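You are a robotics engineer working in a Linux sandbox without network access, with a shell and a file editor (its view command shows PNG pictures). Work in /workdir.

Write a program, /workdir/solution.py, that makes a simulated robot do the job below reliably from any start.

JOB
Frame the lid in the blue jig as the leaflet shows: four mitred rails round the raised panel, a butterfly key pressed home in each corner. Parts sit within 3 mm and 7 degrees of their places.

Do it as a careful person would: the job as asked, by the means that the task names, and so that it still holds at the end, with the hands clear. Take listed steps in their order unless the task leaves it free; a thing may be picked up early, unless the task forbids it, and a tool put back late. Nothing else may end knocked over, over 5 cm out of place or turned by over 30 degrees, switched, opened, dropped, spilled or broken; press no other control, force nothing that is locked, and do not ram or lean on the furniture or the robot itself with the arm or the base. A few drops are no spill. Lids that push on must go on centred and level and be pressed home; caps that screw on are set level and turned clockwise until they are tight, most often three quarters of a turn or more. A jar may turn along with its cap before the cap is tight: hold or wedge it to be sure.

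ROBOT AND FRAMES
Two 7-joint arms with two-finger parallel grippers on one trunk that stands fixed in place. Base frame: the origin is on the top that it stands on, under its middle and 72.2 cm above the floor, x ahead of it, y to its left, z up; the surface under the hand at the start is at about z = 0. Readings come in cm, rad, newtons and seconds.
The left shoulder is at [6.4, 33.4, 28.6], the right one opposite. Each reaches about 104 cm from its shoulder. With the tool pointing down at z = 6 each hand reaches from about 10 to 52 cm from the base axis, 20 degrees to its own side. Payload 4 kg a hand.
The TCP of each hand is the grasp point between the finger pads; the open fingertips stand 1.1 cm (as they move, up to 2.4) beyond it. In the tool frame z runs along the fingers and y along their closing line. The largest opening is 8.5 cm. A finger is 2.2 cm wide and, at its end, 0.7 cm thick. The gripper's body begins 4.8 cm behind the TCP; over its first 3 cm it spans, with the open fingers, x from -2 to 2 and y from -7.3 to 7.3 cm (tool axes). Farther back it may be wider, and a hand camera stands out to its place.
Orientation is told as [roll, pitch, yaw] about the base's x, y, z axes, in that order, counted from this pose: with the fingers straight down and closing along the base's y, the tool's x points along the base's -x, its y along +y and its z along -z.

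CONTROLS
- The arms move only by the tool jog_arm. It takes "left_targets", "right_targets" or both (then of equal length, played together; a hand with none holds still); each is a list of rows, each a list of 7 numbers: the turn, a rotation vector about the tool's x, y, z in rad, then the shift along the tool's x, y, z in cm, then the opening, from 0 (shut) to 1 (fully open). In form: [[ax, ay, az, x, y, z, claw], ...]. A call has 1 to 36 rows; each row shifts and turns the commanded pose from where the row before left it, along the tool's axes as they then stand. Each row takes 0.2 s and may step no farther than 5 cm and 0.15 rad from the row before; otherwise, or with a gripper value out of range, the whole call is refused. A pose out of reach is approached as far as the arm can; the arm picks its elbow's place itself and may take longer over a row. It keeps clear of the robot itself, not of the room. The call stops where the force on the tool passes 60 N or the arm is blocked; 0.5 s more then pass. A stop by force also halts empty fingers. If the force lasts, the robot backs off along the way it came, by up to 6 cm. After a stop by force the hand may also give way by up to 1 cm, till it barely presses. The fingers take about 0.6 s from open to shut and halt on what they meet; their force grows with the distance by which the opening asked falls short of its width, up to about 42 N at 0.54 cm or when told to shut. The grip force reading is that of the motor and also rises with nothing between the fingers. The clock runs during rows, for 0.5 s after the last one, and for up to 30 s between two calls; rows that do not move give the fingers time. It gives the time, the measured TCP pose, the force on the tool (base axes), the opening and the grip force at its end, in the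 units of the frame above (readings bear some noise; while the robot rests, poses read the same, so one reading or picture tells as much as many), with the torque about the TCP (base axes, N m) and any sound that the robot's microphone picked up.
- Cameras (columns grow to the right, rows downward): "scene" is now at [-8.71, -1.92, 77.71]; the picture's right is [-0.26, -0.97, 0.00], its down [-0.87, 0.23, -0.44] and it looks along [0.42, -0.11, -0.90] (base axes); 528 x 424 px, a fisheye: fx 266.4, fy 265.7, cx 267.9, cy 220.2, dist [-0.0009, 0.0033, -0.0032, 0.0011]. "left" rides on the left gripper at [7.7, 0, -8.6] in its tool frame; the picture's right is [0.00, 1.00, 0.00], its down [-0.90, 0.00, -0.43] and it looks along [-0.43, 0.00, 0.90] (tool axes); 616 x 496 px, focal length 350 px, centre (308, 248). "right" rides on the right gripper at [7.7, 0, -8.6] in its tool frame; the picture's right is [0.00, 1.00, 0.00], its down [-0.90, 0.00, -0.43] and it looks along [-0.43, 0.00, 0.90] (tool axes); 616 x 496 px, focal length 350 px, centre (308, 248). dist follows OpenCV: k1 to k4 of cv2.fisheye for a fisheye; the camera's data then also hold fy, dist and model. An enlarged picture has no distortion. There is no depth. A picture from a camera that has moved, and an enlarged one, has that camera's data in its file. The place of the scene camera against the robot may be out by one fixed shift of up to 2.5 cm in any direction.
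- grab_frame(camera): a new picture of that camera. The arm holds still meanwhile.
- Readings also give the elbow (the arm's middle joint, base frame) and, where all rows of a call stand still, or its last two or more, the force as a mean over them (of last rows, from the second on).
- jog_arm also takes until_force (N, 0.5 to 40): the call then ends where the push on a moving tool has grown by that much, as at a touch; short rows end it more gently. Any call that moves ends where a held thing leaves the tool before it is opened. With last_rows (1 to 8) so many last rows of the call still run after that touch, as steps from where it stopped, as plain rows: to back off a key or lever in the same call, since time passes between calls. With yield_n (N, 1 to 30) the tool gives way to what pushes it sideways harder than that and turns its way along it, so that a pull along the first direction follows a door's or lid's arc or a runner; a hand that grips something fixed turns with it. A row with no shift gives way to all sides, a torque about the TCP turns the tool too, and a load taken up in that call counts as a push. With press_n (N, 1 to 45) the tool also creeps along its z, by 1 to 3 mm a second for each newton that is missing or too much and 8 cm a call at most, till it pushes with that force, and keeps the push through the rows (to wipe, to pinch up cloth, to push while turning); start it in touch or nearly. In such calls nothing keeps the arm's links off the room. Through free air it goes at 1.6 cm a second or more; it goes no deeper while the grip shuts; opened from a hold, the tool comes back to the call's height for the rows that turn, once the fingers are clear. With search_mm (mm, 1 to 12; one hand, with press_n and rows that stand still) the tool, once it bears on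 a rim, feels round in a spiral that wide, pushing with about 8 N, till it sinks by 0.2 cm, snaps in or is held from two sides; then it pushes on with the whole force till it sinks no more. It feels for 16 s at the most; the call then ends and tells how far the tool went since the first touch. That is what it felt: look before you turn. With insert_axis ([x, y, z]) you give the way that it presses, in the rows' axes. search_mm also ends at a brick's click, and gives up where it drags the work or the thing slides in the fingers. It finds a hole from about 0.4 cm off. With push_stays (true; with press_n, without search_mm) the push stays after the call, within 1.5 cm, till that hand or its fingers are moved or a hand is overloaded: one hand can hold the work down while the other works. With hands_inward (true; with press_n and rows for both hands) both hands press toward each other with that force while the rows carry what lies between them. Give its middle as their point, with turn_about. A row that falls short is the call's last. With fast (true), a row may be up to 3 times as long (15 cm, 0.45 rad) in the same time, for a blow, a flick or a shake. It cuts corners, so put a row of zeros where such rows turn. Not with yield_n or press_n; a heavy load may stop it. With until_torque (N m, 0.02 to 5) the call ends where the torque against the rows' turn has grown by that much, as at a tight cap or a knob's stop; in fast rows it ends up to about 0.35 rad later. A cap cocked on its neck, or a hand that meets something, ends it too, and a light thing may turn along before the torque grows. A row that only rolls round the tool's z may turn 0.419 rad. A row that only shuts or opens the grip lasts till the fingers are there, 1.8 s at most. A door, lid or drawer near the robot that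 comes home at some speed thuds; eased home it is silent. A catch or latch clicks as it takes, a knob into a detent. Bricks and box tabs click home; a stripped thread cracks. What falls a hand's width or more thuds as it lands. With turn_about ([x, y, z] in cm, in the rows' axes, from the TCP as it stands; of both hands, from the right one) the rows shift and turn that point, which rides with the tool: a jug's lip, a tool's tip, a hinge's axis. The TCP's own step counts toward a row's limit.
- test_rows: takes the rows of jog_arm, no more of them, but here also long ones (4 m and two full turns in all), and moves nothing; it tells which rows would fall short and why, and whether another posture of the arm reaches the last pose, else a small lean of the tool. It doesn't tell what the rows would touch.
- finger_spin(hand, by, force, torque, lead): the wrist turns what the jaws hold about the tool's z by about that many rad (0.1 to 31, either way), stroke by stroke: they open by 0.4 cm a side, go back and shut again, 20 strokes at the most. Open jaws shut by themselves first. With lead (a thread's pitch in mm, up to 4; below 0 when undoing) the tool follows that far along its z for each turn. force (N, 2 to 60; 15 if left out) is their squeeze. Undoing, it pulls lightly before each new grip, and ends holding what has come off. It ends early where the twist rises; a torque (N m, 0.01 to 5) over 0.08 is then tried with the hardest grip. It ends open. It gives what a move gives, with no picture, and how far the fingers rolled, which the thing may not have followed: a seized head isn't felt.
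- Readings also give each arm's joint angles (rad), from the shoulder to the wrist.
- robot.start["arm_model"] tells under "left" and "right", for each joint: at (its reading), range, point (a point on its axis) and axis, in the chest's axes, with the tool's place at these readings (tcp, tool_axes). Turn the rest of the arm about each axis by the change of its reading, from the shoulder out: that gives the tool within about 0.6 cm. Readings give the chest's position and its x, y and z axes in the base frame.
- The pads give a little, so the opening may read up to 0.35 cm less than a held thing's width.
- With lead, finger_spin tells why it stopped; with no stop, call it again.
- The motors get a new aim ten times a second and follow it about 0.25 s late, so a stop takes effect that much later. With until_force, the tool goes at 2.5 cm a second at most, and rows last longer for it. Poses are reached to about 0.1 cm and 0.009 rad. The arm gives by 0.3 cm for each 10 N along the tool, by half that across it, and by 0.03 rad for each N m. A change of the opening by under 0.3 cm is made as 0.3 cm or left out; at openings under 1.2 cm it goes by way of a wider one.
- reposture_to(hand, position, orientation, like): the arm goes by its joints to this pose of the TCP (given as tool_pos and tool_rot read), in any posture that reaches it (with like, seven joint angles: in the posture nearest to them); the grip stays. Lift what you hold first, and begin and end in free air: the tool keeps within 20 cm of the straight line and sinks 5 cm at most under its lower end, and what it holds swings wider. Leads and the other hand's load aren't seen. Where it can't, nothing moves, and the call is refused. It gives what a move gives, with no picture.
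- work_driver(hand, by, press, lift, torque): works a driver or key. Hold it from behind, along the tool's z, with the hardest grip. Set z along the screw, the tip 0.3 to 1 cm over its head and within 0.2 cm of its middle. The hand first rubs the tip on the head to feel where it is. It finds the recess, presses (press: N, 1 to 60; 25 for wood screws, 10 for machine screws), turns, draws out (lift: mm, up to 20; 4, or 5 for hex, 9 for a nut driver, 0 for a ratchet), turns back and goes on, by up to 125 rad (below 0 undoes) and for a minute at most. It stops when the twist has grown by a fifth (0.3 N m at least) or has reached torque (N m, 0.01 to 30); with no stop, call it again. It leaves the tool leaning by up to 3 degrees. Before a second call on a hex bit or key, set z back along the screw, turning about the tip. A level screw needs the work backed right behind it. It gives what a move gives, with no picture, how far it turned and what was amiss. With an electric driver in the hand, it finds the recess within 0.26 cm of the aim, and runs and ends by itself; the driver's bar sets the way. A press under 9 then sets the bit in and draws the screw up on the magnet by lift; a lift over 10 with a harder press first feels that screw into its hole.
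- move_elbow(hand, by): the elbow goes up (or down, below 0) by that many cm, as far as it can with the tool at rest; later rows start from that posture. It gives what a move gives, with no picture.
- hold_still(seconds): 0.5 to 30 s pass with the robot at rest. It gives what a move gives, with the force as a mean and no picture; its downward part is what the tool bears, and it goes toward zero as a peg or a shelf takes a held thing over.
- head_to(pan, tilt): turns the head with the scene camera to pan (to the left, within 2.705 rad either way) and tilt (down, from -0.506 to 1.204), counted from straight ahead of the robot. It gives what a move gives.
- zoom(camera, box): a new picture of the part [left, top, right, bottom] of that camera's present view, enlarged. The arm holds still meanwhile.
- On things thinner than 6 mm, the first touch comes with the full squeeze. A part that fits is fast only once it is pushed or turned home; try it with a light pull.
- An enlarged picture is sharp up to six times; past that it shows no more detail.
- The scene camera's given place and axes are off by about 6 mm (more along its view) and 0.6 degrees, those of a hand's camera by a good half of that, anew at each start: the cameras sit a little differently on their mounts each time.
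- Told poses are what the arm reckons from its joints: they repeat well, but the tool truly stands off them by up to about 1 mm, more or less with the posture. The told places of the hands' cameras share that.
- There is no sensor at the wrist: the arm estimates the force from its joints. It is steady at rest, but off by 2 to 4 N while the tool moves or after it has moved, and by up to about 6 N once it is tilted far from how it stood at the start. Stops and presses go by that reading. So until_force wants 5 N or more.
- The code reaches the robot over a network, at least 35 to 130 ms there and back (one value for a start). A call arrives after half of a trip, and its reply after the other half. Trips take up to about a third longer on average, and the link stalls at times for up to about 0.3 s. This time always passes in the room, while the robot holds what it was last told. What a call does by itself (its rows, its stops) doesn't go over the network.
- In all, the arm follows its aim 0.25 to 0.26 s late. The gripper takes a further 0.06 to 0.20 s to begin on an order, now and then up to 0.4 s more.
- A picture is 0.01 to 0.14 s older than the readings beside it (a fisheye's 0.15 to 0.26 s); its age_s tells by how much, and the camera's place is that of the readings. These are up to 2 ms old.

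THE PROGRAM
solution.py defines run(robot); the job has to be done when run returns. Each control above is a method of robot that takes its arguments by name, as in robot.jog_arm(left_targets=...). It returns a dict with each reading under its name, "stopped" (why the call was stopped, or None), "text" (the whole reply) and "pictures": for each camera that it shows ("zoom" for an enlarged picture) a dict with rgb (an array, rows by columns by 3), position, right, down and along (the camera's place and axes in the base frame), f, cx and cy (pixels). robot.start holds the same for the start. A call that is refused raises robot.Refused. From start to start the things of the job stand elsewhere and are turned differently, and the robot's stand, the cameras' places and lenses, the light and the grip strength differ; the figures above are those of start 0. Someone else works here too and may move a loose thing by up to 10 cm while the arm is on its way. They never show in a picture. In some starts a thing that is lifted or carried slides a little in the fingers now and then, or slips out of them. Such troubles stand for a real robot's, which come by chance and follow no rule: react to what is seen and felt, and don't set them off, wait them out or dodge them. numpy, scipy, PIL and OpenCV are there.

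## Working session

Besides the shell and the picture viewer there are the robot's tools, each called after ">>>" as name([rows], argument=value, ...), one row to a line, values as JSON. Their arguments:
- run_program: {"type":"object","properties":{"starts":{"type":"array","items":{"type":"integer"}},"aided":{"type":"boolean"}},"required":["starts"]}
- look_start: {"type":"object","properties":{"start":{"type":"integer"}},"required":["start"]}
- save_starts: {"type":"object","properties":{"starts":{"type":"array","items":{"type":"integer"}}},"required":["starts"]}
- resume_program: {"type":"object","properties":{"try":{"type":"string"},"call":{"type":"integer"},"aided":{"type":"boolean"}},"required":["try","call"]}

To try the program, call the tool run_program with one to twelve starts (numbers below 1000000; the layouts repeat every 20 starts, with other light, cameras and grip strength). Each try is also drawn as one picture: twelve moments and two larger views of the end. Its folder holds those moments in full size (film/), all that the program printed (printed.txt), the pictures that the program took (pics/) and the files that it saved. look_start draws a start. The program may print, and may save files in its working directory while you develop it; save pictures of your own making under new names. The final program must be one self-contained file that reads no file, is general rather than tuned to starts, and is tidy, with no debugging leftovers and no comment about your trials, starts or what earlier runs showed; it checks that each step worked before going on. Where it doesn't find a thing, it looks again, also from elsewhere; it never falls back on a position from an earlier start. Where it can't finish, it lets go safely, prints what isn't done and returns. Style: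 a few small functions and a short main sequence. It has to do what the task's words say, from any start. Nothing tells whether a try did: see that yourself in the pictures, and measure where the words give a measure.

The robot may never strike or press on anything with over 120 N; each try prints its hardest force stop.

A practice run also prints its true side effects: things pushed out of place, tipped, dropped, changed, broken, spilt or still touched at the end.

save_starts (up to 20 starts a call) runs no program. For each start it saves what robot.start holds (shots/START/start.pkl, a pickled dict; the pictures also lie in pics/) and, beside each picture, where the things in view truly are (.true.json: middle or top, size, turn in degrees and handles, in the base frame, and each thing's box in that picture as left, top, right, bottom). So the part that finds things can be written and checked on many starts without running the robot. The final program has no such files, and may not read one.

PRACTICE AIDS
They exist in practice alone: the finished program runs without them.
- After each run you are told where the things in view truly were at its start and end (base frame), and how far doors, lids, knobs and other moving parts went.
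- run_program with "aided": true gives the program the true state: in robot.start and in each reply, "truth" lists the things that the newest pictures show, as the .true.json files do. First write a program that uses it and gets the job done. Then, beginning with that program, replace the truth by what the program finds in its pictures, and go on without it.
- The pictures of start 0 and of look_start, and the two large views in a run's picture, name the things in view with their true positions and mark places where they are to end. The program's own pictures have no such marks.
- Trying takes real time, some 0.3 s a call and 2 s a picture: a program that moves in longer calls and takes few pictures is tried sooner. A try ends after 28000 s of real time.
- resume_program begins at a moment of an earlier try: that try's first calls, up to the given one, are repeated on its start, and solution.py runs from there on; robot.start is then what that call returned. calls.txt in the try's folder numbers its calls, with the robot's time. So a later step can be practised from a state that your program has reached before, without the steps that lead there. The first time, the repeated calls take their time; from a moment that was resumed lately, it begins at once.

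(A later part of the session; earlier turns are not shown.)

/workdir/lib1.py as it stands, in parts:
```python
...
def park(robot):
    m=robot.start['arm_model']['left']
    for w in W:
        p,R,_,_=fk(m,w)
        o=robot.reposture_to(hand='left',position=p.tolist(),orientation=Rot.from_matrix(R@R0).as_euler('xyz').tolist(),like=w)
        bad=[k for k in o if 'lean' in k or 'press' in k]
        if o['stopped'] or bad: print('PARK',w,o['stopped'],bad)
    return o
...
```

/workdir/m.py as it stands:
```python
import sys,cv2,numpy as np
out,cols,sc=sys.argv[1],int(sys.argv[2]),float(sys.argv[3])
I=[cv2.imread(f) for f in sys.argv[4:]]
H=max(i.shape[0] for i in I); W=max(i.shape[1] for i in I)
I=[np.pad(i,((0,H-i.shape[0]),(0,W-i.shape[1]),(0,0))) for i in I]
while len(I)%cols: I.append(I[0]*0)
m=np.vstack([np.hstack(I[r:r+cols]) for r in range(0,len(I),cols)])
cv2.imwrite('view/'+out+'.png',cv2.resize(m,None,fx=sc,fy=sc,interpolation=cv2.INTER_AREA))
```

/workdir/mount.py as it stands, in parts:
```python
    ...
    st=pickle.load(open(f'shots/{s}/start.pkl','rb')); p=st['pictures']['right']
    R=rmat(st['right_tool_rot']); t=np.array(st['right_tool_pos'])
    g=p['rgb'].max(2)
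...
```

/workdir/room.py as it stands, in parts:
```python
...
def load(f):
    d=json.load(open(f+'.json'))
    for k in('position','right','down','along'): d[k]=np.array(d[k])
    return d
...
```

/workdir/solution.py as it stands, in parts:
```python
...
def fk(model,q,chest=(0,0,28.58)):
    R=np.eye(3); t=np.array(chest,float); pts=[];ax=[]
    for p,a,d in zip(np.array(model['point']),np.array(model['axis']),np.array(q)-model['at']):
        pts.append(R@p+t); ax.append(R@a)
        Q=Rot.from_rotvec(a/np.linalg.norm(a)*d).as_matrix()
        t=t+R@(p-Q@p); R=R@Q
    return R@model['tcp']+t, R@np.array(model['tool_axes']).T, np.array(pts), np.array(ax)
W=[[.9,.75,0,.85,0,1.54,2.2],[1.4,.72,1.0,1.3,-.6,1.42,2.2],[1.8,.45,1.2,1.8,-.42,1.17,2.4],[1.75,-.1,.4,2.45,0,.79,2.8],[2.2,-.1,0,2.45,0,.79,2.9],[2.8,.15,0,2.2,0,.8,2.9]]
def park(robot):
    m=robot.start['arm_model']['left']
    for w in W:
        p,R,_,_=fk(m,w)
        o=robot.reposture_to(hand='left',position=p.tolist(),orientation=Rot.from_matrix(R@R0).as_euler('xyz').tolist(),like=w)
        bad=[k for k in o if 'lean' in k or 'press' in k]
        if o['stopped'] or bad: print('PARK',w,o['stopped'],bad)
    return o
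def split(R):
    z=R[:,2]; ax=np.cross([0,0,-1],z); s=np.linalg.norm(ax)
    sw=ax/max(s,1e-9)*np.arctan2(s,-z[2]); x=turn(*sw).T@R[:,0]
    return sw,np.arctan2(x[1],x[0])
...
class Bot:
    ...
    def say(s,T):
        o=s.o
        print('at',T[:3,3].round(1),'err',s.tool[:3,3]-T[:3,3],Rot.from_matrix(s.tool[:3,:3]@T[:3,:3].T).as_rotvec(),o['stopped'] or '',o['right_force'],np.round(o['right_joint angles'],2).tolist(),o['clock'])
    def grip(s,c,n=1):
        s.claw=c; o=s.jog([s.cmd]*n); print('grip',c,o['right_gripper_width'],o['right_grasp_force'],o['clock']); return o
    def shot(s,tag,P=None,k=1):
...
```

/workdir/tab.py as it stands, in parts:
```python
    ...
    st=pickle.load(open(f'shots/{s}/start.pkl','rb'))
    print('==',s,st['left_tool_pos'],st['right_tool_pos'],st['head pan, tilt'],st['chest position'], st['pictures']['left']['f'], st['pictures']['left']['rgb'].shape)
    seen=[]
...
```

```bash
cd /workdir; mkdir -p src; cat > src/a_geometry.py <<'E'
"""Frame the lid in the blue jig: long rails, short rails, panel, then four butterfly keys.

The right arm does the work and finds everything with its hand camera, by fitting the
edges of the known shapes to the pictures. Lengths are in cm; poses are 4 x 4 matrices.
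"""
import itertools

import cv2
import numpy as np
from numpy.linalg import inv, norm
from scipy import ndimage, optimize, signal
from scipy.spatial.transform import Rotation

# ---------------------------------------------------------------- poses


def pose(R=np.eye(3), p=(0, 0, 0)):
    T = np.eye(4)
    T[:3, :3], T[:3, 3] = R, p
    return T


def shift(x=0.0, y=0.0, z=0.0):
    return pose(p=(x, y, z))


def spin(x=0.0, y=0.0, z=0.0):
    """The turn by a rotation vector given in degrees."""
    return pose(Rotation.from_rotvec([x, y, z], degrees=True).as_matrix())


def from_twist(v):
    """The pose for six numbers: a rotation vector in rad, then a shift."""
    return pose(Rotation.from_rotvec(v[:3]).as_matrix(), v[3:6])


def to_twist(T):
    return np.r_[Rotation.from_matrix(T[:3, :3]).as_rotvec(), T[:3, 3]]


def apply(T, points):
    return np.asarray(points, float) @ T[:3, :3].T + T[:3, 3]


def apart(A, B):
    """The distance and the angle in degrees between two poses."""
    v = to_twist(inv(A) @ B)
    return norm(v[3:]), np.degrees(norm(v[:3]))


def bearing(v):
    return np.degrees(np.arctan2(v[1], v[0]))


def wrap(degrees):
    return (degrees + 180) % 360 - 180


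def grid(*axes):
    return np.array(list(itertools.product(*axes)), float)


# ---------------------------------------------------------------- shapes


def rectangle(x0, x1, y0, y1):
    (x0, x1), (y0, y1) = sorted((x0, x1)), sorted((y0, y1))
    return np.array([(x0, y0), (x1, y0), (x1, y1), (x0, y1)], float)


def hull(outline, z0, z1):
    """A convex, counter-clockwise prism as planes: inside, planes @ (x, y, z, 1) < 0."""
    outline = np.asarray(outline, float)
    side = np.roll(outline, -1, 0) - outline
    out = side[:, ::-1] * (1, -1) / norm(side, axis=1, keepdims=True)
    walls = np.c_[out, np.zeros(len(out)), -(out * outline).sum(1)]
    return np.vstack([walls, (0, 0, 1, -z1), (0, 0, -1, z0)])


def prism_edges(outline, z0, z1):
    ring = lambda z: [((*a, z), (*b, z)) for a, b in zip(outline, np.roll(outline, -1, 0))]
    return ring(z0) + ring(z1) + [((*a, z0), (*a, z1)) for a in outline]


class Shape:
    """A part: points along its edges, convex hulls that fill it, and the turns that leave it alike."""

    def __init__(self, name, edges, hulls, spacing, alike):
        self.name, self.hulls, self.alike = name, hulls, [np.eye(4)] + alike
        points, tangents = [], []
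        for a, b in np.array(edges, float):
            n = max(2, round(norm(b - a) / spacing))
            points += [a + (b - a) * (i + 1) / (n + 1) for i in range(n)]
            tangents += [(b - a) / norm(b - a)] * n
        self.points, self.tangents = np.array(points), np.array(tangents)
        self.half = np.abs(np.array(edges)).max((0, 1))

    def placed(self, T):
        return [planes @ inv(T) for planes in self.hulls]


def make_rail(name, length):
    """The outer edge lies at +y; half a key's pocket is cut through the middle of each mitre."""
    tip, middle = length / 2, length / 2 - 1.8
    notch = [(-0.425, 0), (-0.775, 1.22), (0.775, 1.22), (0.425, 0)]
    end = [(tip - 3.6, -1.8)] + [(middle + (a - d) / 2 ** 0.5, (a + d) / 2 ** 0.5) for a, d in notch] + [(tip, 1.8)]
    outline = np.array(end + [(-x, y) for x, y in end[::-1]])
    return Shape(name, prism_edges(outline, -0.9, 0.9), [hull(outline[[0, 5, 6, 11]], -0.9, 0.9)], 0.15, [spin(y=180)])


def make_key():
    wing = np.array([(0, -0.35), (1.2, -0.7), (1.2, 0.7), (0, 0.35)])
    edges = prism_edges(np.vstack([wing[:3], -wing[:3]]), -1.2, 1.2)
    return Shape("key", edges, [hull(wing, -1.2, 1.2), hull(-wing, -1.2, 1.2)], 0.1,
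                 [spin(z=180), spin(x=180), spin(y=180)])


def make_panel():
    body, field = rectangle(-8.85, 8.85, -2.85, 2.85), rectangle(-8.25, 8.25, -2.25, 2.25)
    edges = prism_edges(body, -1.4, 0.4) + prism_edges(field, 0.4, 1.4) + prism_edges(DIAMOND, 0, 1.4)[4:8]
    return Shape("panel", edges, [hull(body, -1.4, 0.4), hull(field, 0.4, 1.4)], 0.2, [spin(z=180)])


def make_jig():
    """The origin lies in the middle of the floor on which the frame is laid."""
    edges, hulls = prism_edges(rectangle(-15, 15, -9, 9), -2, 0), [hull(rectangle(-15, 15, -9, 9), -2, 0)]
    (a, b), (c, d), (e, f) = (12.6, 6.6), (14.4, 8.4), (8.6, 3.6)
    for x, y in itertools.product((1, -1), repeat=2):
        edges += prism_edges(np.array([(a, b), (e, b), (e, d), (c, d), (c, f), (a, f)]) * (x, y), 0, 0.9)
        hulls += [hull(rectangle(e * x, c * x, b * y, d * y), 0, 0.9), hull(rectangle(a * x, c * x, f * y, d * y), 0, 0.9)]
    return Shape("jig", edges, hulls, 0.25, [spin(z=180)])


def make_board():
    outline = rectangle(-40, 40, -16, 16)
    return Shape("board", prism_edges(outline, -0.6, 0.6), [hull(outline, -0.6, 0.6)], 0.6, [spin(z=180)])


DIAMOND = np.array([(3.9, 0), (0, 1.3), (-3.9, 0), (0, -1.3)])
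LONG, SHORT = make_rail("long rail", 25), make_rail("short rail", 13)
KEY, PANEL, JIG, BOARD = make_key(), make_panel(), make_jig(), make_board()


def tip_depth(width):
    """How far the fingertips stand beyond the TCP at an opening."""
    return 2.4 + 5.715 * (np.sqrt(1 - (width / 11.43 - 0.103) ** 2) - 0.9947)


def gripper_hulls(width, margin=0.0):
    """Fingers, their links and the palm, in the tool frame."""
    inner, tip, m = width / 2, tip_depth(width), margin
    boxes = [(1.15, inner, inner + 0.8, tip - 3.9, tip), (1.4, inner + 0.3, inner + 1.9, tip - 6.5, tip - 1.9),
             (2.0, inner + 0.9, max(6.5, inner + 3.6), -9, tip - 4.8), (2.0, 0, 5, -9, -4.6)]
    return [hull(rectangle(-x - m, x + m, side * (y0 - m), side * (y1 + m)), z0 - m, z1 + m)
            for x, y0, y1, z0, z1 in boxes for side in (1, -1)]


def clearance(points, hulls):
    """A lower bound on each point's distance from the hulls; below zero inside."""
    return np.min([(points @ h[:, :3].T + h[:, 3]).max(-1) for h in hulls], 0)


def hidden(points, eye, hulls):
    """Whether a hull stands between each point and the eye."""
    out = np.zeros(len(points), bool)
    for h in hulls:
        start = points @ h[:, :3].T + h[:, 3] + 0.01
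        rate = (eye - points) @ h[:, :3].T + 1e-12
        t = -start / rate
        out |= np.where(rate < 0, t, 0).max(1).clip(0) < np.where(rate > 0, t, 1).min(1)
    return out
E
cat > src/b_vision.py <<'E'


# ---------------------------------------------------------------- pictures and edge fitting


class Picture:
    """A picture of the hand camera, with the poses of the camera and the tool as it was taken."""

    def __init__(self, data, tool, width, mount=np.eye(4)):
        self.rgb = np.asarray(data["rgb"], np.float32)
        self.f, self.centre = data["f"], np.array([data["cx"], data["cy"]]) - 0.5
        axes = np.c_[data["right"], data["down"], data["along"]]
        self.told = pose(Rotation.from_matrix(axes).as_matrix(), data["position"])
        self.tool, self.width, self.blurs = tool, width, {}
        self.remount(mount)

    def remount(self, mount):
        self.camera = self.told @ mount
        self.eye = self.camera[:3, 3]

    def project(self, points):
        """Pixels and depths of points in the base frame."""
        local = apply(inv(self.camera), points)
        depth = np.maximum(local[..., 2], 0.1)
        return self.centre + self.f * local[..., :2] / depth[..., None], depth

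    def shows(self, points, hulls=(), margin=0.12):
        """Which points lie in the picture, behind neither the hulls nor the gripper."""
        pixels = self.project(points)[0]
        ok = ((pixels > 4) & (pixels < np.array(self.rgb.shape[1::-1]) - 5)).all(1)
        gripper = [h @ inv(self.tool) for h in gripper_hulls(self.width, margin)]
        ok[ok] = ~hidden(points[ok], self.eye, gripper + list(hulls))
        return ok

    def blurred(self, sigma):
        """The logarithm of the colours, so that steps in it don't depend on the exposure."""
        if sigma not in self.blurs:
            self.blurs[sigma] = np.log(cv2.GaussianBlur(self.rgb, (0, 0), sigma) + 30)
        return self.blurs[sigma]


def sample(image, pixels):
    flat = pixels.reshape(-1, pixels.shape[-2], 2).astype(np.float32)
    out = cv2.remap(image, flat, None, cv2.INTER_LINEAR, borderMode=cv2.BORDER_REPLICATE)
    return out.reshape(pixels.shape[:-1] + image.shape[2:])


def outline_in(picture, shape, T, hulls=()):
    """The shape's edge points that a picture shows, with their pixels, depths and normals there."""
    points = apply(T, shape.points)
    seen = picture.shows(points, shape.placed(T) + list(hulls))
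    points = points[seen]
    pixels, depth = picture.project(points)
    along = picture.project(points + 0.01 * shape.tangents[seen] @ T[:3, :3].T)[0] - pixels
    length = norm(along, axis=1) + 1e-9
    ok = length * depth / picture.f > 0.003
    return points[ok], pixels[ok], depth[ok], (along[:, ::-1] * (1, -1) / length[:, None])[ok]


def edge_offsets(picture, pixels, normals, reach):
    """How far along each normal the best edge within `reach` pixels lies, and how clear it is (0 to 1)."""
    step = 2 ** int(np.clip(np.round(np.log2(reach / 5)), -1, 3))
    count = int(np.ceil(reach / step)) + 2
    offsets = np.arange(-count, count + 1) * step
    image, line = picture.blurred(max(0.7, 0.8 * step)), pixels[:, None] + offsets[:, None] * normals[:, None]
    along = (normals[:, ::-1] * (1, -1))[:, None] * max(step, 1)
    before, middle, after = (sample(image, line + k * along) for k in (-1, 0, 1))
    across = norm(np.gradient(before + middle + after, axis=1), axis=2) / 3 * max(1 / step, 1)
    slope = across - 0.25 * norm(after - before, axis=2)
    peak = (slope[:, 1:-1] >= slope[:, :-2]) & (slope[:, 1:-1] >= slope[:, 2:])
    merit = peak * np.sqrt(slope[:, 1:-1].clip(0, 0.25)) * np.exp(-(offsets[1:-1] / reach) ** 2)
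    rows, best = np.arange(len(pixels)), merit.argmax(1) + 1
    a, b, c = (slope[rows, best + k] for k in (-1, 0, 1))
    fine = np.clip(0.5 * (a - c) / np.minimum(a - 2 * b + c, -1e-6), -0.5, 0.5)
    strength = (merit.max(1) > 0) * b.clip(0)
    return offsets[best] + fine * step, strength ** 2 / (strength ** 2 + 0.025 ** 2)


def edge_terms(picture, shape, T, reach, hulls):
    """Edge misses in cm, their clearness, and their derivatives by a turn about T's origin and a shift."""
    points, pixels, depth, normals = outline_in(picture, shape, T, hulls)
    if len(points) < 5:
        return np.zeros(0), np.zeros(0), np.zeros((0, 6))
    offset, clear = edge_offsets(picture, pixels, normals, max(2.0, reach * picture.f / np.median(depth)))
    slant = -(normals * (pixels - picture.centre)).sum(1) / picture.f
    push = np.c_[normals, slant] @ picture.camera[:3, :3].T
    return offset * depth / picture.f, clear, np.c_[np.cross(points - T[:3, 3], push), push]


FREE = np.full(6, 1e3)                          # how far a fit may turn (rad) and shift, about the base's axes
LEVEL = np.array([1e-4, 1e-4, 1e3, 1e3, 1e3, 1e3])
FLAT = np.array([1e-4, 1e-4, 1e3, 1e3, 1e3, 1e-3])


def fit(shape, T, pictures, reaches=(0.5, 0.25, 0.12, 0.06), slack=FREE, hulls=()):
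    """Pull a pose onto the edges in the pictures. Returns it, with the share of its edges that were met."""
    moved, T = np.zeros(6), T.copy()
    for reach in np.repeat(reaches, 2):
        miss, clear, J = (np.concatenate(t) for t in zip(*(edge_terms(p, shape, T, reach, hulls) for p in pictures)))
        if len(miss) < 20:
            return T, 0.0
        step, stiff = np.zeros(6), (reach / slack) ** 2
        for scale in (1.0, 0.5, 0.3, 0.3):
            weighted = J.T * clear / (1 + ((miss - J @ step) / (scale * reach)) ** 2)
            step = np.linalg.solve(weighted @ J + np.diag(stiff + 0.05), weighted @ miss - stiff * moved)
        moved += step
        T = pose(from_twist(step)[:3, :3] @ T[:3, :3], T[:3, 3] + step[3:])
    return T, float(np.mean(clear * np.exp(-((miss - J @ step) / (0.7 * reach)) ** 2)))
E
cat > dev.py <<'E'
import glob,pickle,sys,time
for f in sorted(glob.glob('/workdir/src/[a-y]_*.py')): exec(compile(open(f).read(),f,'exec'))
np.set_printoptions(precision=3,suppress=True,linewidth=200)
def loadpics(f):
    D=pickle.load(open(f,'rb')); P=[]
    for d in D['pics']:
        p=Picture(d,d['tool'],d['width'],d.get('mount',np.eye(4))); p.tag=d['tag']; P.append(p)
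    return D,P
def draw(p,items,k=1,crop=None,hulls=()):
    im=np.clip(p.rgb[...,::-1]*min(2,130/p.rgb.mean()),0,255).astype(np.uint8)
    x0=y0=0
    if crop is not None:
        c=p.project(np.array([crop[0]]))[0][0]; r=crop[1]; x0,y0=int(c[0]-r),int(c[1]-r)
        im=cv2.warpAffine(im,np.array([[1,0,-x0],[0,1,-y0]],float),(2*r,2*r))
    im=cv2.resize(im,None,fx=k,fy=k,interpolation=cv2.INTER_CUBIC)
    for i,(s,T) in enumerate(items):
        for u,v in (outline_in(p,s,T,hulls)[1]-[x0,y0]+.5)*k-.5:
            if 0<=u<im.shape[1]-1 and 0<=v<im.shape[0]-1: im[int(round(v)),int(round(u))]=[(0,255,0),(255,0,255),(0,255,255),(255,255,0),(0,0,255)][i%5]
    return im
def sheet(ims,cols,name='a'):
    H=max(i.shape[0] for i in ims); W=max(i.shape[1] for i in ims)
    ims=[np.pad(i,((0,H-i.shape[0]),(0,W-i.shape[1]),(0,0))) for i in ims]
    while len(ims)%cols: ims.append(ims[0]*0)
    cv2.imwrite(f'/workdir/view/{name}.png',np.vstack([np.hstack(ims[r:r+cols]) for r in range(0,len(ims),cols)]))
def show(T): return f'{T[:3,3]} yaw {bearing(T[:3,0]):.2f} up {T[:3,2]}'
E
cat > t1.py <<'E'
from dev import *
D,P=loadpics('data/cal0.pkl')
T0=shift(37.4,-26.5,3.2)@spin(z=-148)
ims=[]
for p in P[1:2]+P[3:11]:
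    t=time.time(); T,q=fit(JIG,T0,[p],(1,.5,.25,.12,.06)); print(p.tag,show(T),round(q,2),round(time.time()-t,2))
    ims.append(draw(p,[(JIG,T)]))
sheet([ims[2],ims[6],ims[8]],3)
E
python3 t1.py
```

```text
survey [ 37.362 -26.764   2.979] yaw -147.84 up [-0.001  0.01   1.   ] 0.39 0.09
jig [ 37.219 -26.711   2.973] yaw -147.85 up [0.01  0.002 1.   ] 0.41 0.09
jig [ 37.391 -26.776   3.06 ] yaw -147.73 up [-0.015  0.006  1.   ] 0.48 0.09
jig [ 37.569 -26.531   3.04 ] yaw -147.88 up [-0.008 -0.007  1.   ] 0.47 0.09
jig [ 37.461 -26.444   3.025] yaw -147.77 up [-0.002 -0.01   1.   ] 0.49 0.08
corner [ 37.457 -26.51    3.37 ] yaw -147.62 up [-0.02  -0.008  1.   ] 0.62 0.06
cornerz [ 37.569 -26.559   3.249] yaw -148.05 up [ 0.019 -0.018  1.   ] 0.77 0.07
corner [ 37.457 -26.652   3.161] yaw -147.71 up [-0.009 -0.006  1.   ] 0.62 0.07
cornerz [ 37.46  -26.361   4.225] yaw -146.37 up [-0.112  0.087  0.99 ] 0.55 0.07
```

View /workdir/view/a.png

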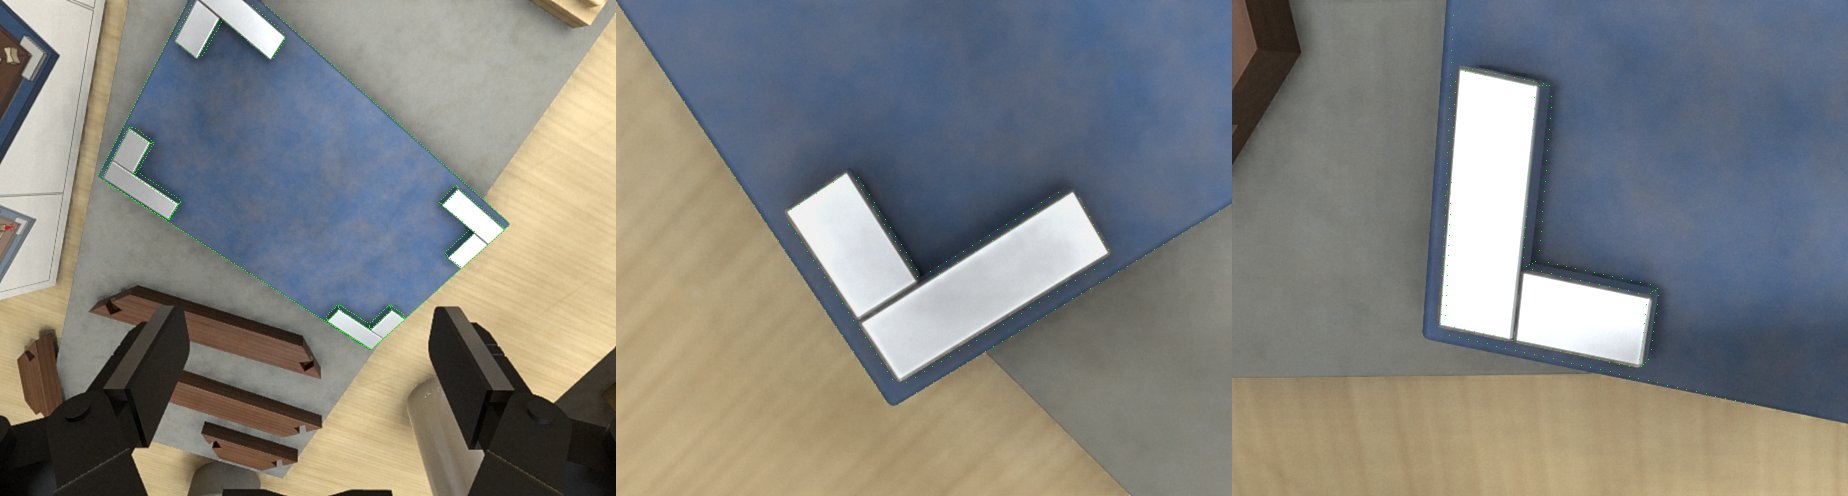

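```bash
cd /workdir; cat > src/c_arm.py <<'E'


# ---------------------------------------------------------------- the arm

SHOULDER, UPPER_ARM, FOREARM, HAND = np.array([6.0, -33.0, 28.6]), 42.1, 31.4, 31.0
DOWN = spin(x=180)                                 # fingers down, camera toward +x
ZERO = spin(y=180)                                 # the pose from which the robot counts its angles
CAMERA = shift(7.7, 0, -8.7) @ spin(y=-25.5) @ spin(z=90)
FULL = 8.5                                         # the widest opening
FOLD = [(0.9, 0.75, 0, 0.85, 0, 1.54, 2.2), (1.4, 0.72, 1.0, 1.3, -0.6, 1.42, 2.2),
        (1.8, 0.45, 1.2, 1.8, -0.42, 1.17, 2.4), (1.75, -0.1, 0.4, 2.45, 0, 0.79, 2.8),
        (2.2, -0.1, 0, 2.45, 0, 0.79, 2.9), (2.8, 0.15, 0, 2.2, 0, 0.8, 2.9)]


class Failed(Exception):
    """A step didn't work."""


def facing(azimuth, pitch=0.0):
    """Fingers down with the camera toward an azimuth; pitch swings the fingertips that way."""
    return spin(z=azimuth) @ spin(y=-pitch) @ DOWN


def wrist(T):
    return T[:3, 3] - HAND * T[:3, 2] - SHOULDER


def lean_and_azimuth(T):
    """The tool's lean from the vertical, and its camera's azimuth counted so that the last joint stays in range."""
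    axis = np.cross((0, 0, -1), T[:3, 2])
    lean = axis / max(norm(axis), 1e-9) * np.degrees(np.arctan2(norm(axis), -T[2, 2]))
    heading = bearing(wrist(T))
    return lean, heading + wrap(bearing((spin(*-lean) @ T)[:3, 0]) - heading)


def strain(T):
    """How awkward a tool pose is for the right arm with its elbow up; infinite out of reach."""
    w = wrist(T)
    span = norm(w)
    if not 25.5 < span < 72.5 or norm(w[:2]) < 17:
        return np.inf
    drop = np.arccos((span ** 2 + FOREARM ** 2 - UPPER_ARM ** 2) / (2 * span * FOREARM)) - np.arcsin(w[2] / span)
    forearm = np.r_[np.cos(drop) * w[:2] / norm(w[:2]), -np.sin(drop)]
    bend = np.degrees(np.arccos(np.clip(forearm @ T[:3, 2], -1, 1)))
    swing = abs(lean_and_azimuth(T)[1] - bearing(w))
    if bend > 112 or swing > 168:
        return np.inf
    over = lambda value, limit, scale: max(0.0, (value - limit) / scale) ** 2
    return over(swing, 100, 40) + over(20, bend, 8) + over(bend, 95, 12) + over(span, 66, 4) + over(29, span, 3)


def path(A, B, step=4.0):
    """Poses from A to B along a line, bent outward where it passes near the arm's own foot."""
    (lean0, azimuth0), (lean1, azimuth1) = lean_and_azimuth(A), lean_and_azimuth(B)
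    a, b = A[:3, 3] - SHOULDER, B[:3, 3] - SHOULDER
    n = int(np.ceil(max(1e-6, norm(b - a) / step, (abs(azimuth1 - azimuth0) + norm(lean1 - lean0)) / 8)))
    poses = []
    for f in np.arange(1, n + 1) / n:
        p = a + (b - a) * f
        p[:2] *= max(1, min(norm(a[:2]), norm(b[:2]), 30) / norm(p[:2]))
        turn = spin(*(lean0 + (lean1 - lean0) * f)) @ facing(azimuth0 + (azimuth1 - azimuth0) * f)
        poses.append(shift(*(p + SHOULDER)) @ turn)
    return poses


def fold_left_arm(robot):
    """Swing the idle arm out from under the shelf, fold it and put it behind the mast."""
    model = robot.start["arm_model"]["left"]
    for joints in FOLD:
        T = shift(*robot.start["chest position"])
        for point, axis, angle in zip(model["point"], model["axis"], np.subtract(joints, model["at"])):
            T = T @ shift(*point) @ spin(*np.degrees(angle) * np.array(axis)) @ inv(shift(*point))
        T = T @ pose(np.array(model["tool_axes"]).T, model["tcp"])
        angles = Rotation.from_matrix((T @ inv(ZERO))[:3, :3]).as_euler("xyz")
        reply = robot.reposture_to(hand="left", position=T[:3, 3].tolist(), orientation=angles.tolist(), like=list(joints))
        if reply["stopped"]:
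            raise Failed("the left arm was stopped: " + reply["stopped"])


class Arm:
    """The right arm, its gripper and its camera."""

    def __init__(self, robot):
        self.robot, self.opening, self.mount = robot, FULL, np.eye(4)
        self.read(robot.start)
        self.aim = self.tool

    def read(self, reply):
        self.tool = pose(Rotation.from_euler("xyz", reply["right_tool_rot"]).as_matrix(), reply["right_tool_pos"]) @ ZERO
        self.width, self.force = reply["right_gripper_width"], np.array(reply["right_force"])
        self.reply = reply

    def rows(self, poses):
        return [[*to_twist(inv(A) @ B).tolist(), self.opening / FULL] for A, B in zip([self.aim] + poses, poses)]

    def follow(self, poses, **options):
        """Move through the poses. Returns whether the last one was reached."""
        for i in range(0, len(poses), 36):
            part = poses[i:i + 36]
            self.read(self.robot.jog_arm(right_targets=self.rows(part), **options))
            distance, angle = apart(self.tool, part[-1])
            if self.reply["stopped"] or distance > 0.4 or angle > 1.5:
                self.aim = self.tool
                return False
            self.aim = part[-1]
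        return True

    def move(self, T, step=4.0, **options):
        return self.follow(path(self.aim, T, step), **options)

    def set_opening(self, opening):
        self.opening = float(np.clip(opening, 0, FULL))
        self.follow([self.aim] * 2)

    def picture(self, point=None, times=1.0):
        """A new picture; with a point, one enlarged about it."""
        if point is None:
            data = self.robot.grab_frame(camera="right")["pictures"]["right"]
        else:
            lens = self.robot.start["pictures"]["right"]
            local, size = apply(inv(self.tool @ CAMERA @ self.mount), point), np.array(lens["rgb"].shape[1::-1])
            half = size / times / 2
            middle = np.clip((lens["cx"], lens["cy"]) + lens["f"] * local[:2] / local[2], half, size - half)
            box = np.r_[middle - half, middle + half].round().astype(int).tolist()
            data = self.robot.zoom(camera="right", box=box)["pictures"]["zoom"]
        return Picture(data, self.tool, self.width, self.mount)


def viewpoint(point, azimuth, pitch, distance):
    """The tool pose that shows a point from a distance, just above the fingers in the picture."""
    turn = facing(azimuth, pitch)
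    return shift(*(point - apply(turn @ CAMERA, distance * np.array([0, -0.2, 0.98])))) @ turn
E
cat > build.sh <<'E'
#!/bin/bash
# usage: build.sh [extra files]  -> solution.py
cd /workdir; cat src/[a-y]_*.py "$@" > solution.py
E
chmod +x build.sh; mkdir -p exp; cat > exp/collect.py <<'E'


import pickle
def run(robot):
    pics=[]
    def shot(tag,P=None,k=1):
        p=arm.picture(P,k); C=p.told
        pics.append(dict(rgb=p.rgb.astype(np.uint8),f=p.f,cx=p.centre[0]+.5,cy=p.centre[1]+.5,right=C[:3,0],down=C[:3,1],along=C[:3,2],position=C[:3,3],tool=p.tool,width=p.width,tag=tag))
    def go(T):
        ok=arm.move(T)
        if not ok: print('SHORT',T[:3,3].round(1),lean_and_azimuth(T),apart(arm.tool,T),arm.reply['right_joint angles'],arm.reply['text'].split('head pan')[1][20:])
        return ok
    fold_left_arm(robot); arm=Arm(robot)
    tr=robot.start['truth']
    for x,y,az in ((53,-43,-45),(36,-23,-45),(40,-27,135),(25,-10,135)):
        go(shift(x,y,28)@facing(az,25)); shot('survey')
    def views(P,dist,tag,k,n=2,pitches=(15,0,25,35)):
        used=[]
        for i in range(n):
            C=[(strain(viewpoint(P,az,pi,dist))+.01*abs(pi-15)+(abs(lean_and_azimuth(viewpoint(P,az,pi,dist))[1]-lean_and_azimuth(arm.aim)[1])/200)+sum(9 for u in used if abs(wrap(az-u))<85),az,pi) for az in range(-180,180,15) for pi in pitches]
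            c,az,pi=min(C); used.append(az)
            go(viewpoint(P,az,pi,dist)); shot(tag)
            if k>1: shot(tag+'z',P,k)
    J=[t for t in tr if 'jig' in t['name']][0]
    for i,t in enumerate(tr):
        if 'short' in t['name'] and t['centre'][1]>0: views(np.array(t['centre']),24,f'short{i}',1)
    t=[t for t in tr if 'long' in t['name']][0]; views(np.array(t['centre']),26,'long',1)
    views(np.array(J['centre']),32,'jig',1,3)
    t=[t for t in tr if 'panel' in t['name']][0]; views(np.array(t['centre']),24,'panel',1)
    for i,t in enumerate(tr):
        if 'key' in t['name']:
            views(np.array(t['centre']),24,f'key{i}',2.5 if t['centre'][2]<2 else 1)
    print(arm.reply['right_joint angles'])
    o=robot.move_elbow(hand='right',by=20); print(o['right_joint angles'],o['clock']-arm.reply['clock'],o['stopped'])
    arm.read(o)
    P=[shift(10,-5,15)@facing(45),shift(4.8,-10.9,4)@facing(45),shift(0,-3,4)@facing(45)]
    o=robot.test_rows(right_targets=arm.rows(P)); print(o)
    o=robot.test_rows(right_targets=arm.rows(P[:1])); print(o)
    pickle.dump(dict(pics=pics,truth=tr),open('data.pkl','wb'))
E
./build.sh exp/collect.py
```

```text
(no output)
```

>>> run_program(starts=[7], aided=true)

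```text
start 7: the program ran to its end; ended at 77 s after 57 calls; force stops 0; side effects: none; picture: runs/008_start7/film.png
truly, at the start (base frame, cm): blue framing jig middle [40.7, -24.4, 2.7], turned -45.0 degrees; long mitred rail middle [26.3, -9.8, 2.1], turned 45.0 degrees; short mitred rail middle [11.9, -3.8, 2.1], turned 45.0 degrees; long mitred rail middle [23.1, -1.6, 2.1], turned 50.0 degrees; short mitred rail middle [17.1, 9.6, 2.0], turned 102.0 degrees; raised pine panel middle [51.3, -42.7, 2.6], turned -144.0 degrees; maple butterfly key middle [68.4, -57.9, 1.2], turned 81.0 degrees; maple butterfly key middle [65.0, -59.5, 1.2], turned -98.0 degrees; maple butterfly key middle [72.9, -46.5, 2.4], turned 149.0 degrees; maple butterfly key middle [72.5, -54.3, 0.7], turned 35.0 degrees; framed lid leaflet middle [62.2, -2.9, 13.3], turned -45.0 degrees; lid parts board middle [42.8, -22.3, 0.6], turned -45.0 degrees
truly, at the end (base frame, cm): blue framing jig middle [40.7, -24.4, 2.7], turned -45.0 degrees; long mitred rail middle [26.3, -9.8, 2.1], turned 45.0 degrees; short mitred rail middle [11.9, -3.8, 2.1], turned 45.0 degrees; long mitred rail middle [23.1, -1.6, 2.1], turned 50.0 degrees; short mitred rail middle [17.1, 9.6, 2.0], turned 102.0 degrees; raised pine panel middle [51.3, -42.7, 2.6], turned -144.0 degrees; maple butterfly key middle [68.4, -57.9, 1.2], turned 81.0 degrees; maple butterfly key middle [65.0, -59.5, 1.2], turned -98.0 degrees; maple butterfly key middle [72.9, -46.5, 2.4], turned 149.0 degrees; maple butterfly key middle [72.5, -54.3, 0.7], turned 35.0 degrees; lid parts board middle [42.8, -22.3, 0.6], turned -45.0 degrees
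, 'foot_top_z': [-0.5, 4.4]}, {'name': 'raised pine panel', 'centre': [51.3, -42.7, 2.6], 'size': [17.7, 5.7, 2.8], 'yaw': -144.0, 'tilt': 0, 'foot_top_z': [1.2, 4.0]}, {'name': 'maple butterfly key', 'centre': [68.4, -57.9, 1.2], 'size': [2.4, 1.4, 2.4], 'yaw': 81.0, 'tilt': 90, 'foot_top_z': [0.0, 2.4]}, {'name': 'maple butterfly key', 'centre': [65.0, -59.5, 1.2], 'size': [2.4, 1.4, 2.4], 'yaw': -98.0, 'tilt': 0, 'foot_top_z': [0.0, 2.4]}, {'name': 'maple butterfly key', 'centre': [72.9, -46.5, 2.4], 'size': [2.4, 1.4, 2.4], 'yaw': 149.0, 'tilt': 0, 'foot_top_z': [1.2, 3.6]}, {'name': 'maple butterfly key', 'centre': [72.5, -54.3, 0.7], 'size': [2.4, 1.4, 2.4], 'yaw': 35.0, 'tilt': 90, 'foot_top_z': [0.0, 1.4]}, {'name': 'lid parts board', 'centre': [42.8, -22.3, 0.6], 'size': [80.0, 32.0, 1.2], 'yaw': -45.0, 'tilt': 0, 'foot_top_z': [0.0, 1.2]}], 'pictures': {}}
{'stopped': None, 'text': 'every row is in reach', 'every row is in reach': '', 'truth': [{'name': 'blue framing jig', 'centre': [40.7, -24.4, 2.7], 'size': [30.0, 18.0, 2.9], 'yaw': -45.0, 'tilt': 0, 'foot_top_z': [1.2, 4.1]}, {'name': 'long mitred rail', 'centre': [26.3, -9.8, 2.1], 'size': [25.0, 3.6, 1.8], 'yaw': 45.0, 'tilt': 0, 'foot_top_z': [1.2, 3.0]}, {'name': 'short mitred rail', 'centre': [11.9, -3.8, 2.1], 'size': [13.0, 3.6, 1.8], 'yaw': 45.0, 'tilt': 0, 'foot_top_z': [1.2, 3.0]}, {'name': 'long mitred rail', 'centre': [23.1, -1.6, 2.1], 'size': [25.0, 3.6, 1.8], 'yaw': 50.0, 'tilt': 0, 'foot_top_z': [1.2, 3.0]}, {'name': 'short mitred rail', 'centre': [17.1, 9.6, 2.0], 'size': [13.0, 3.6, 1.8], 'yaw': 102.0, 'tilt': 14, 'foot_top_z': [-0.5, 4.4]}, {'name': 'raised pine panel', 'centre': [51.3, -42.7, 2.6], 'size': [17.7, 5.7, 2.8], 'yaw': -144.0, 'tilt': 0, 'foot_top_z': [1.2, 4.0]}, {'name': 'maple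 butterfly key', 'centre': [68.4, -57.9, 1.2], 'size': [2.4, 1.4, 2.4], 'yaw': 81.0, 'tilt': 90, 'foot_top_z': [0.0, 2.4]}, {'name': 'maple butterfly key', 'centre': [65.0, -59.5, 1.2], 'size': [2.4, 1.4, 2.4], 'yaw': -98.0, 'tilt': 0, 'foot_top_z': [0.0, 2.4]}, {'name': 'maple butterfly key', 'centre': [72.9, -46.5, 2.4], 'size': [2.4, 1.4, 2.4], 'yaw': 149.0, 'tilt': 0, 'foot_top_z': [1.2, 3.6]}, {'name': 'maple butterfly key', 'centre': [72.5, -54.3, 0.7], 'size': [2.4, 1.4, 2.4], 'yaw': 35.0, 'tilt': 90, 'foot_top_z': [0.0, 1.4]}, {'name': 'lid parts board', 'centre': [42.8, -22.3, 0.6], 'size': [80.0, 32.0, 1.2], 'yaw': -45.0, 'tilt': 0, 'foot_top_z': [0.0, 1.2]}], 'pictures': {}}
```

```bash
cd /workdir; cut -c1-700 runs/008_start7/printed.txt | head -n -1; cp runs/008_start7/data.pkl data/s7.pkl; python3 m.py a 6 .5 $(ls runs/008_start7/pics/*.png | tail -n +4)
```

```text
[-0.513, 0.817, -0.155, 1.199, -0.063, 0.929, 0.717]
[-0.511, 0.817, -0.155, 1.197, -0.063, 0.93, 0.714] 1.0 None
{'stopped': None, 'text': 'right hand would fall short: row 2, 3 (row 2: joint 4 at its end (1 is at the shoulder); short by 1.6 cm and 0.0 rad; no clear posture reaches the last pose from here)', 'right hand would fall short': 'row 2, 3 (row 2: joint 4 at its end (1 is at the shoulder); short by 1.6 cm and 0.0 rad; no clear posture reaches the last pose from here)', 'truth': [{'name': 'blue framing jig', 'centre': [40.7, -24.4, 2.7], 'size': [30.0, 18.0, 2.9], 'yaw': -45.0, 'tilt': 0, 'foot_top_z': [1.2, 4.1]}, {'name': 'long mitred rail', 'centre': [26.3, -9.8, 2.1], 'size': [25.0, 3.6, 1.8], 'yaw': 45.0, 'tilt': 0, 'foot_top_z': [1.2, 3.0]}, {'name': 'short mitred rail', 'centre': [11.9, 
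```

View /workdir/view/a.png

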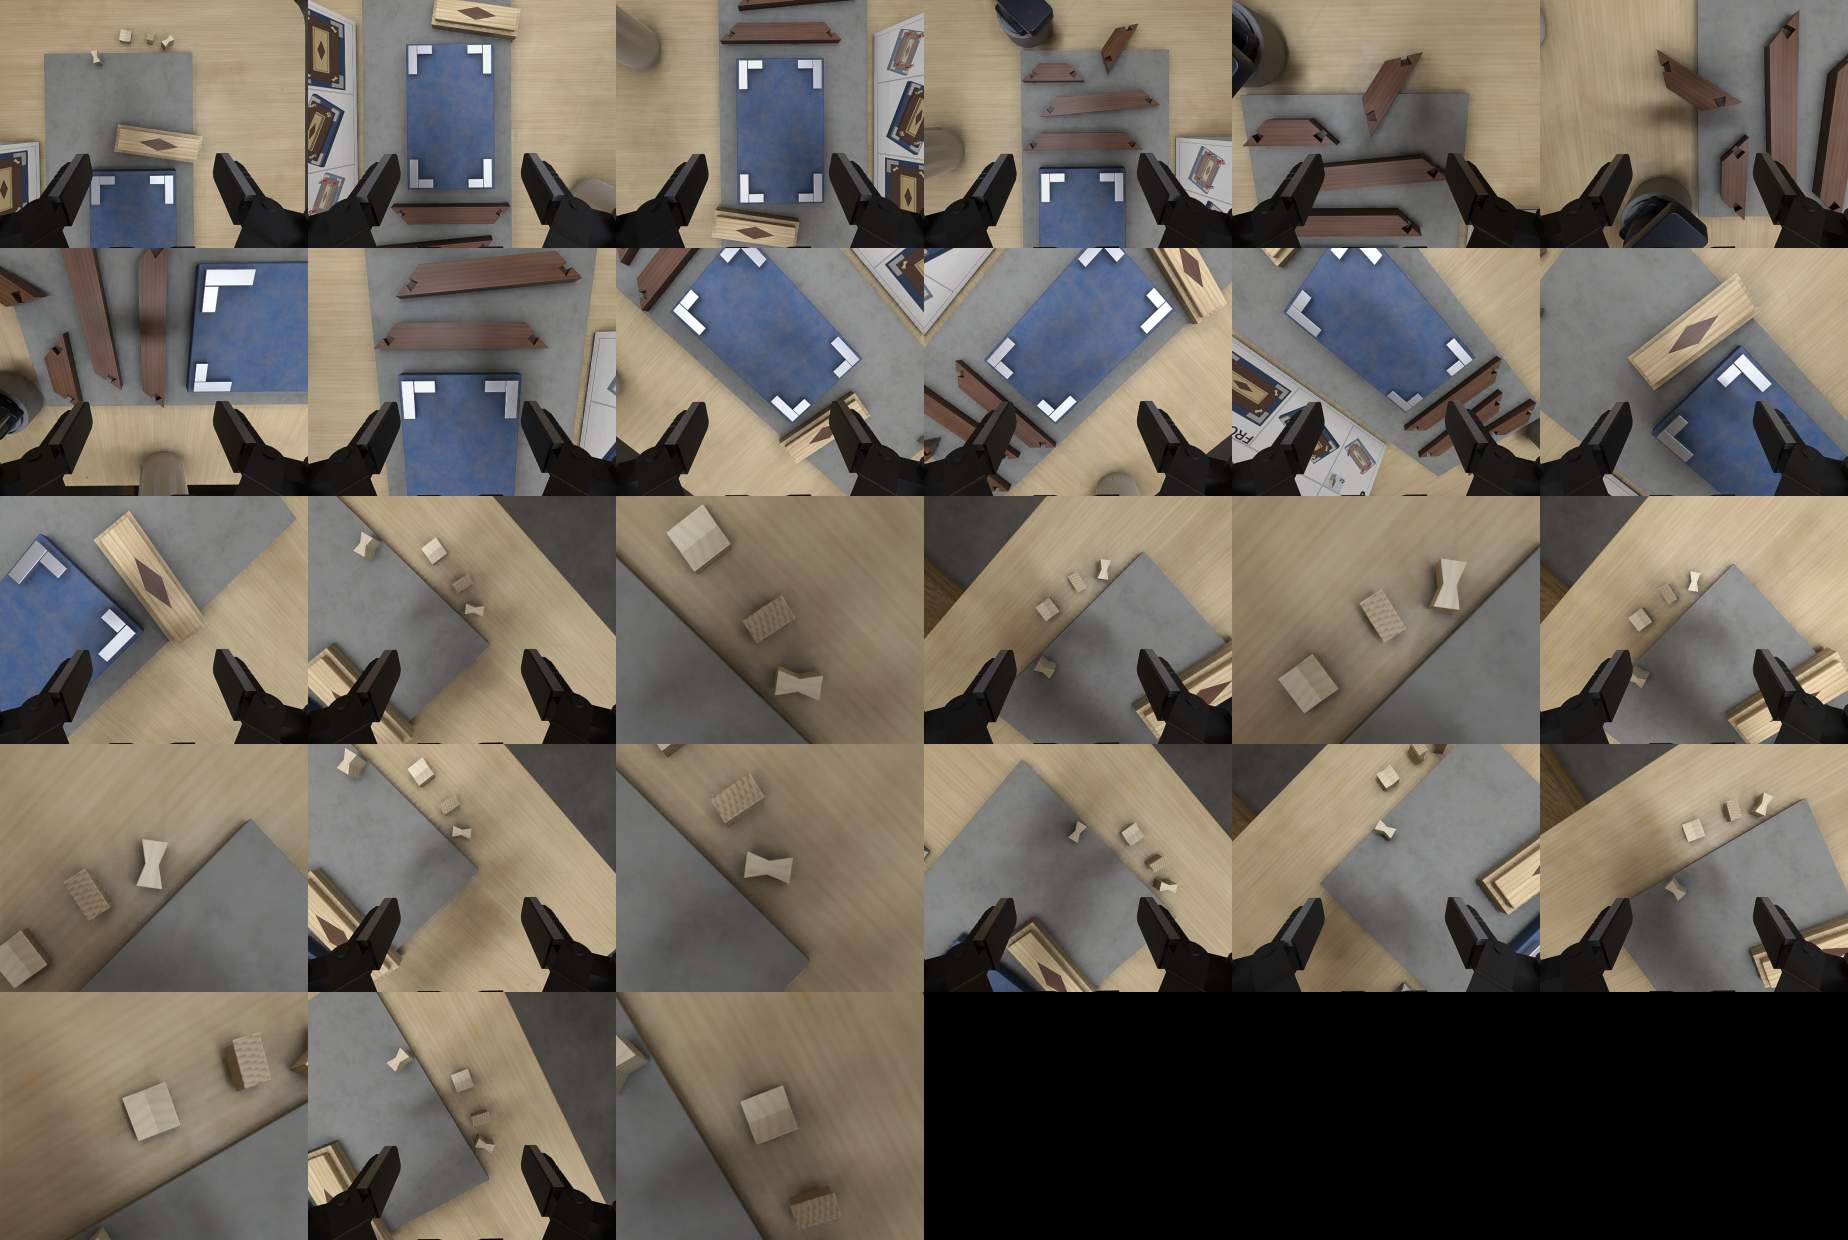

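```bash
cd /workdir; python3 - <<'E'
s=open('exp/collect.py').read()
s=s.replace("def views(P,dist,tag,k,n=2,pitches=(15,0,25,35)):","def views(P,dist,tag,k,n=2,best=0,pitches=(-15,-5,0,5,15,25,35)):").replace(".01*abs(pi-15)",".03*abs(pi-best)")
s=s.replace("views(np.array(t['centre']),24,f'key{i}',2.5 if t['centre'][2]<2 else 1)","views(np.array(t['centre']),24,f'key{i}',2.5 if t['centre'][2]<2 else 1,2,-15)")
s=s.replace("views(np.array(J['centre']),32,'jig',1,3)","views(np.array(J['centre']),34,'jig',1,3,5)")
i=s.index("    print(arm.reply['right_joint"); j=s.index("    pickle.dump")
s=s[:i]+s[j:]
s=s.replace("arm.reply['text'].split('head pan')[1][20:])","arm.reply['text'].split('head pan')[1][20:300])")
open('exp/collect.py','w').write(s)
E
./build.sh exp/collect.py
```

```text
(no output)
```

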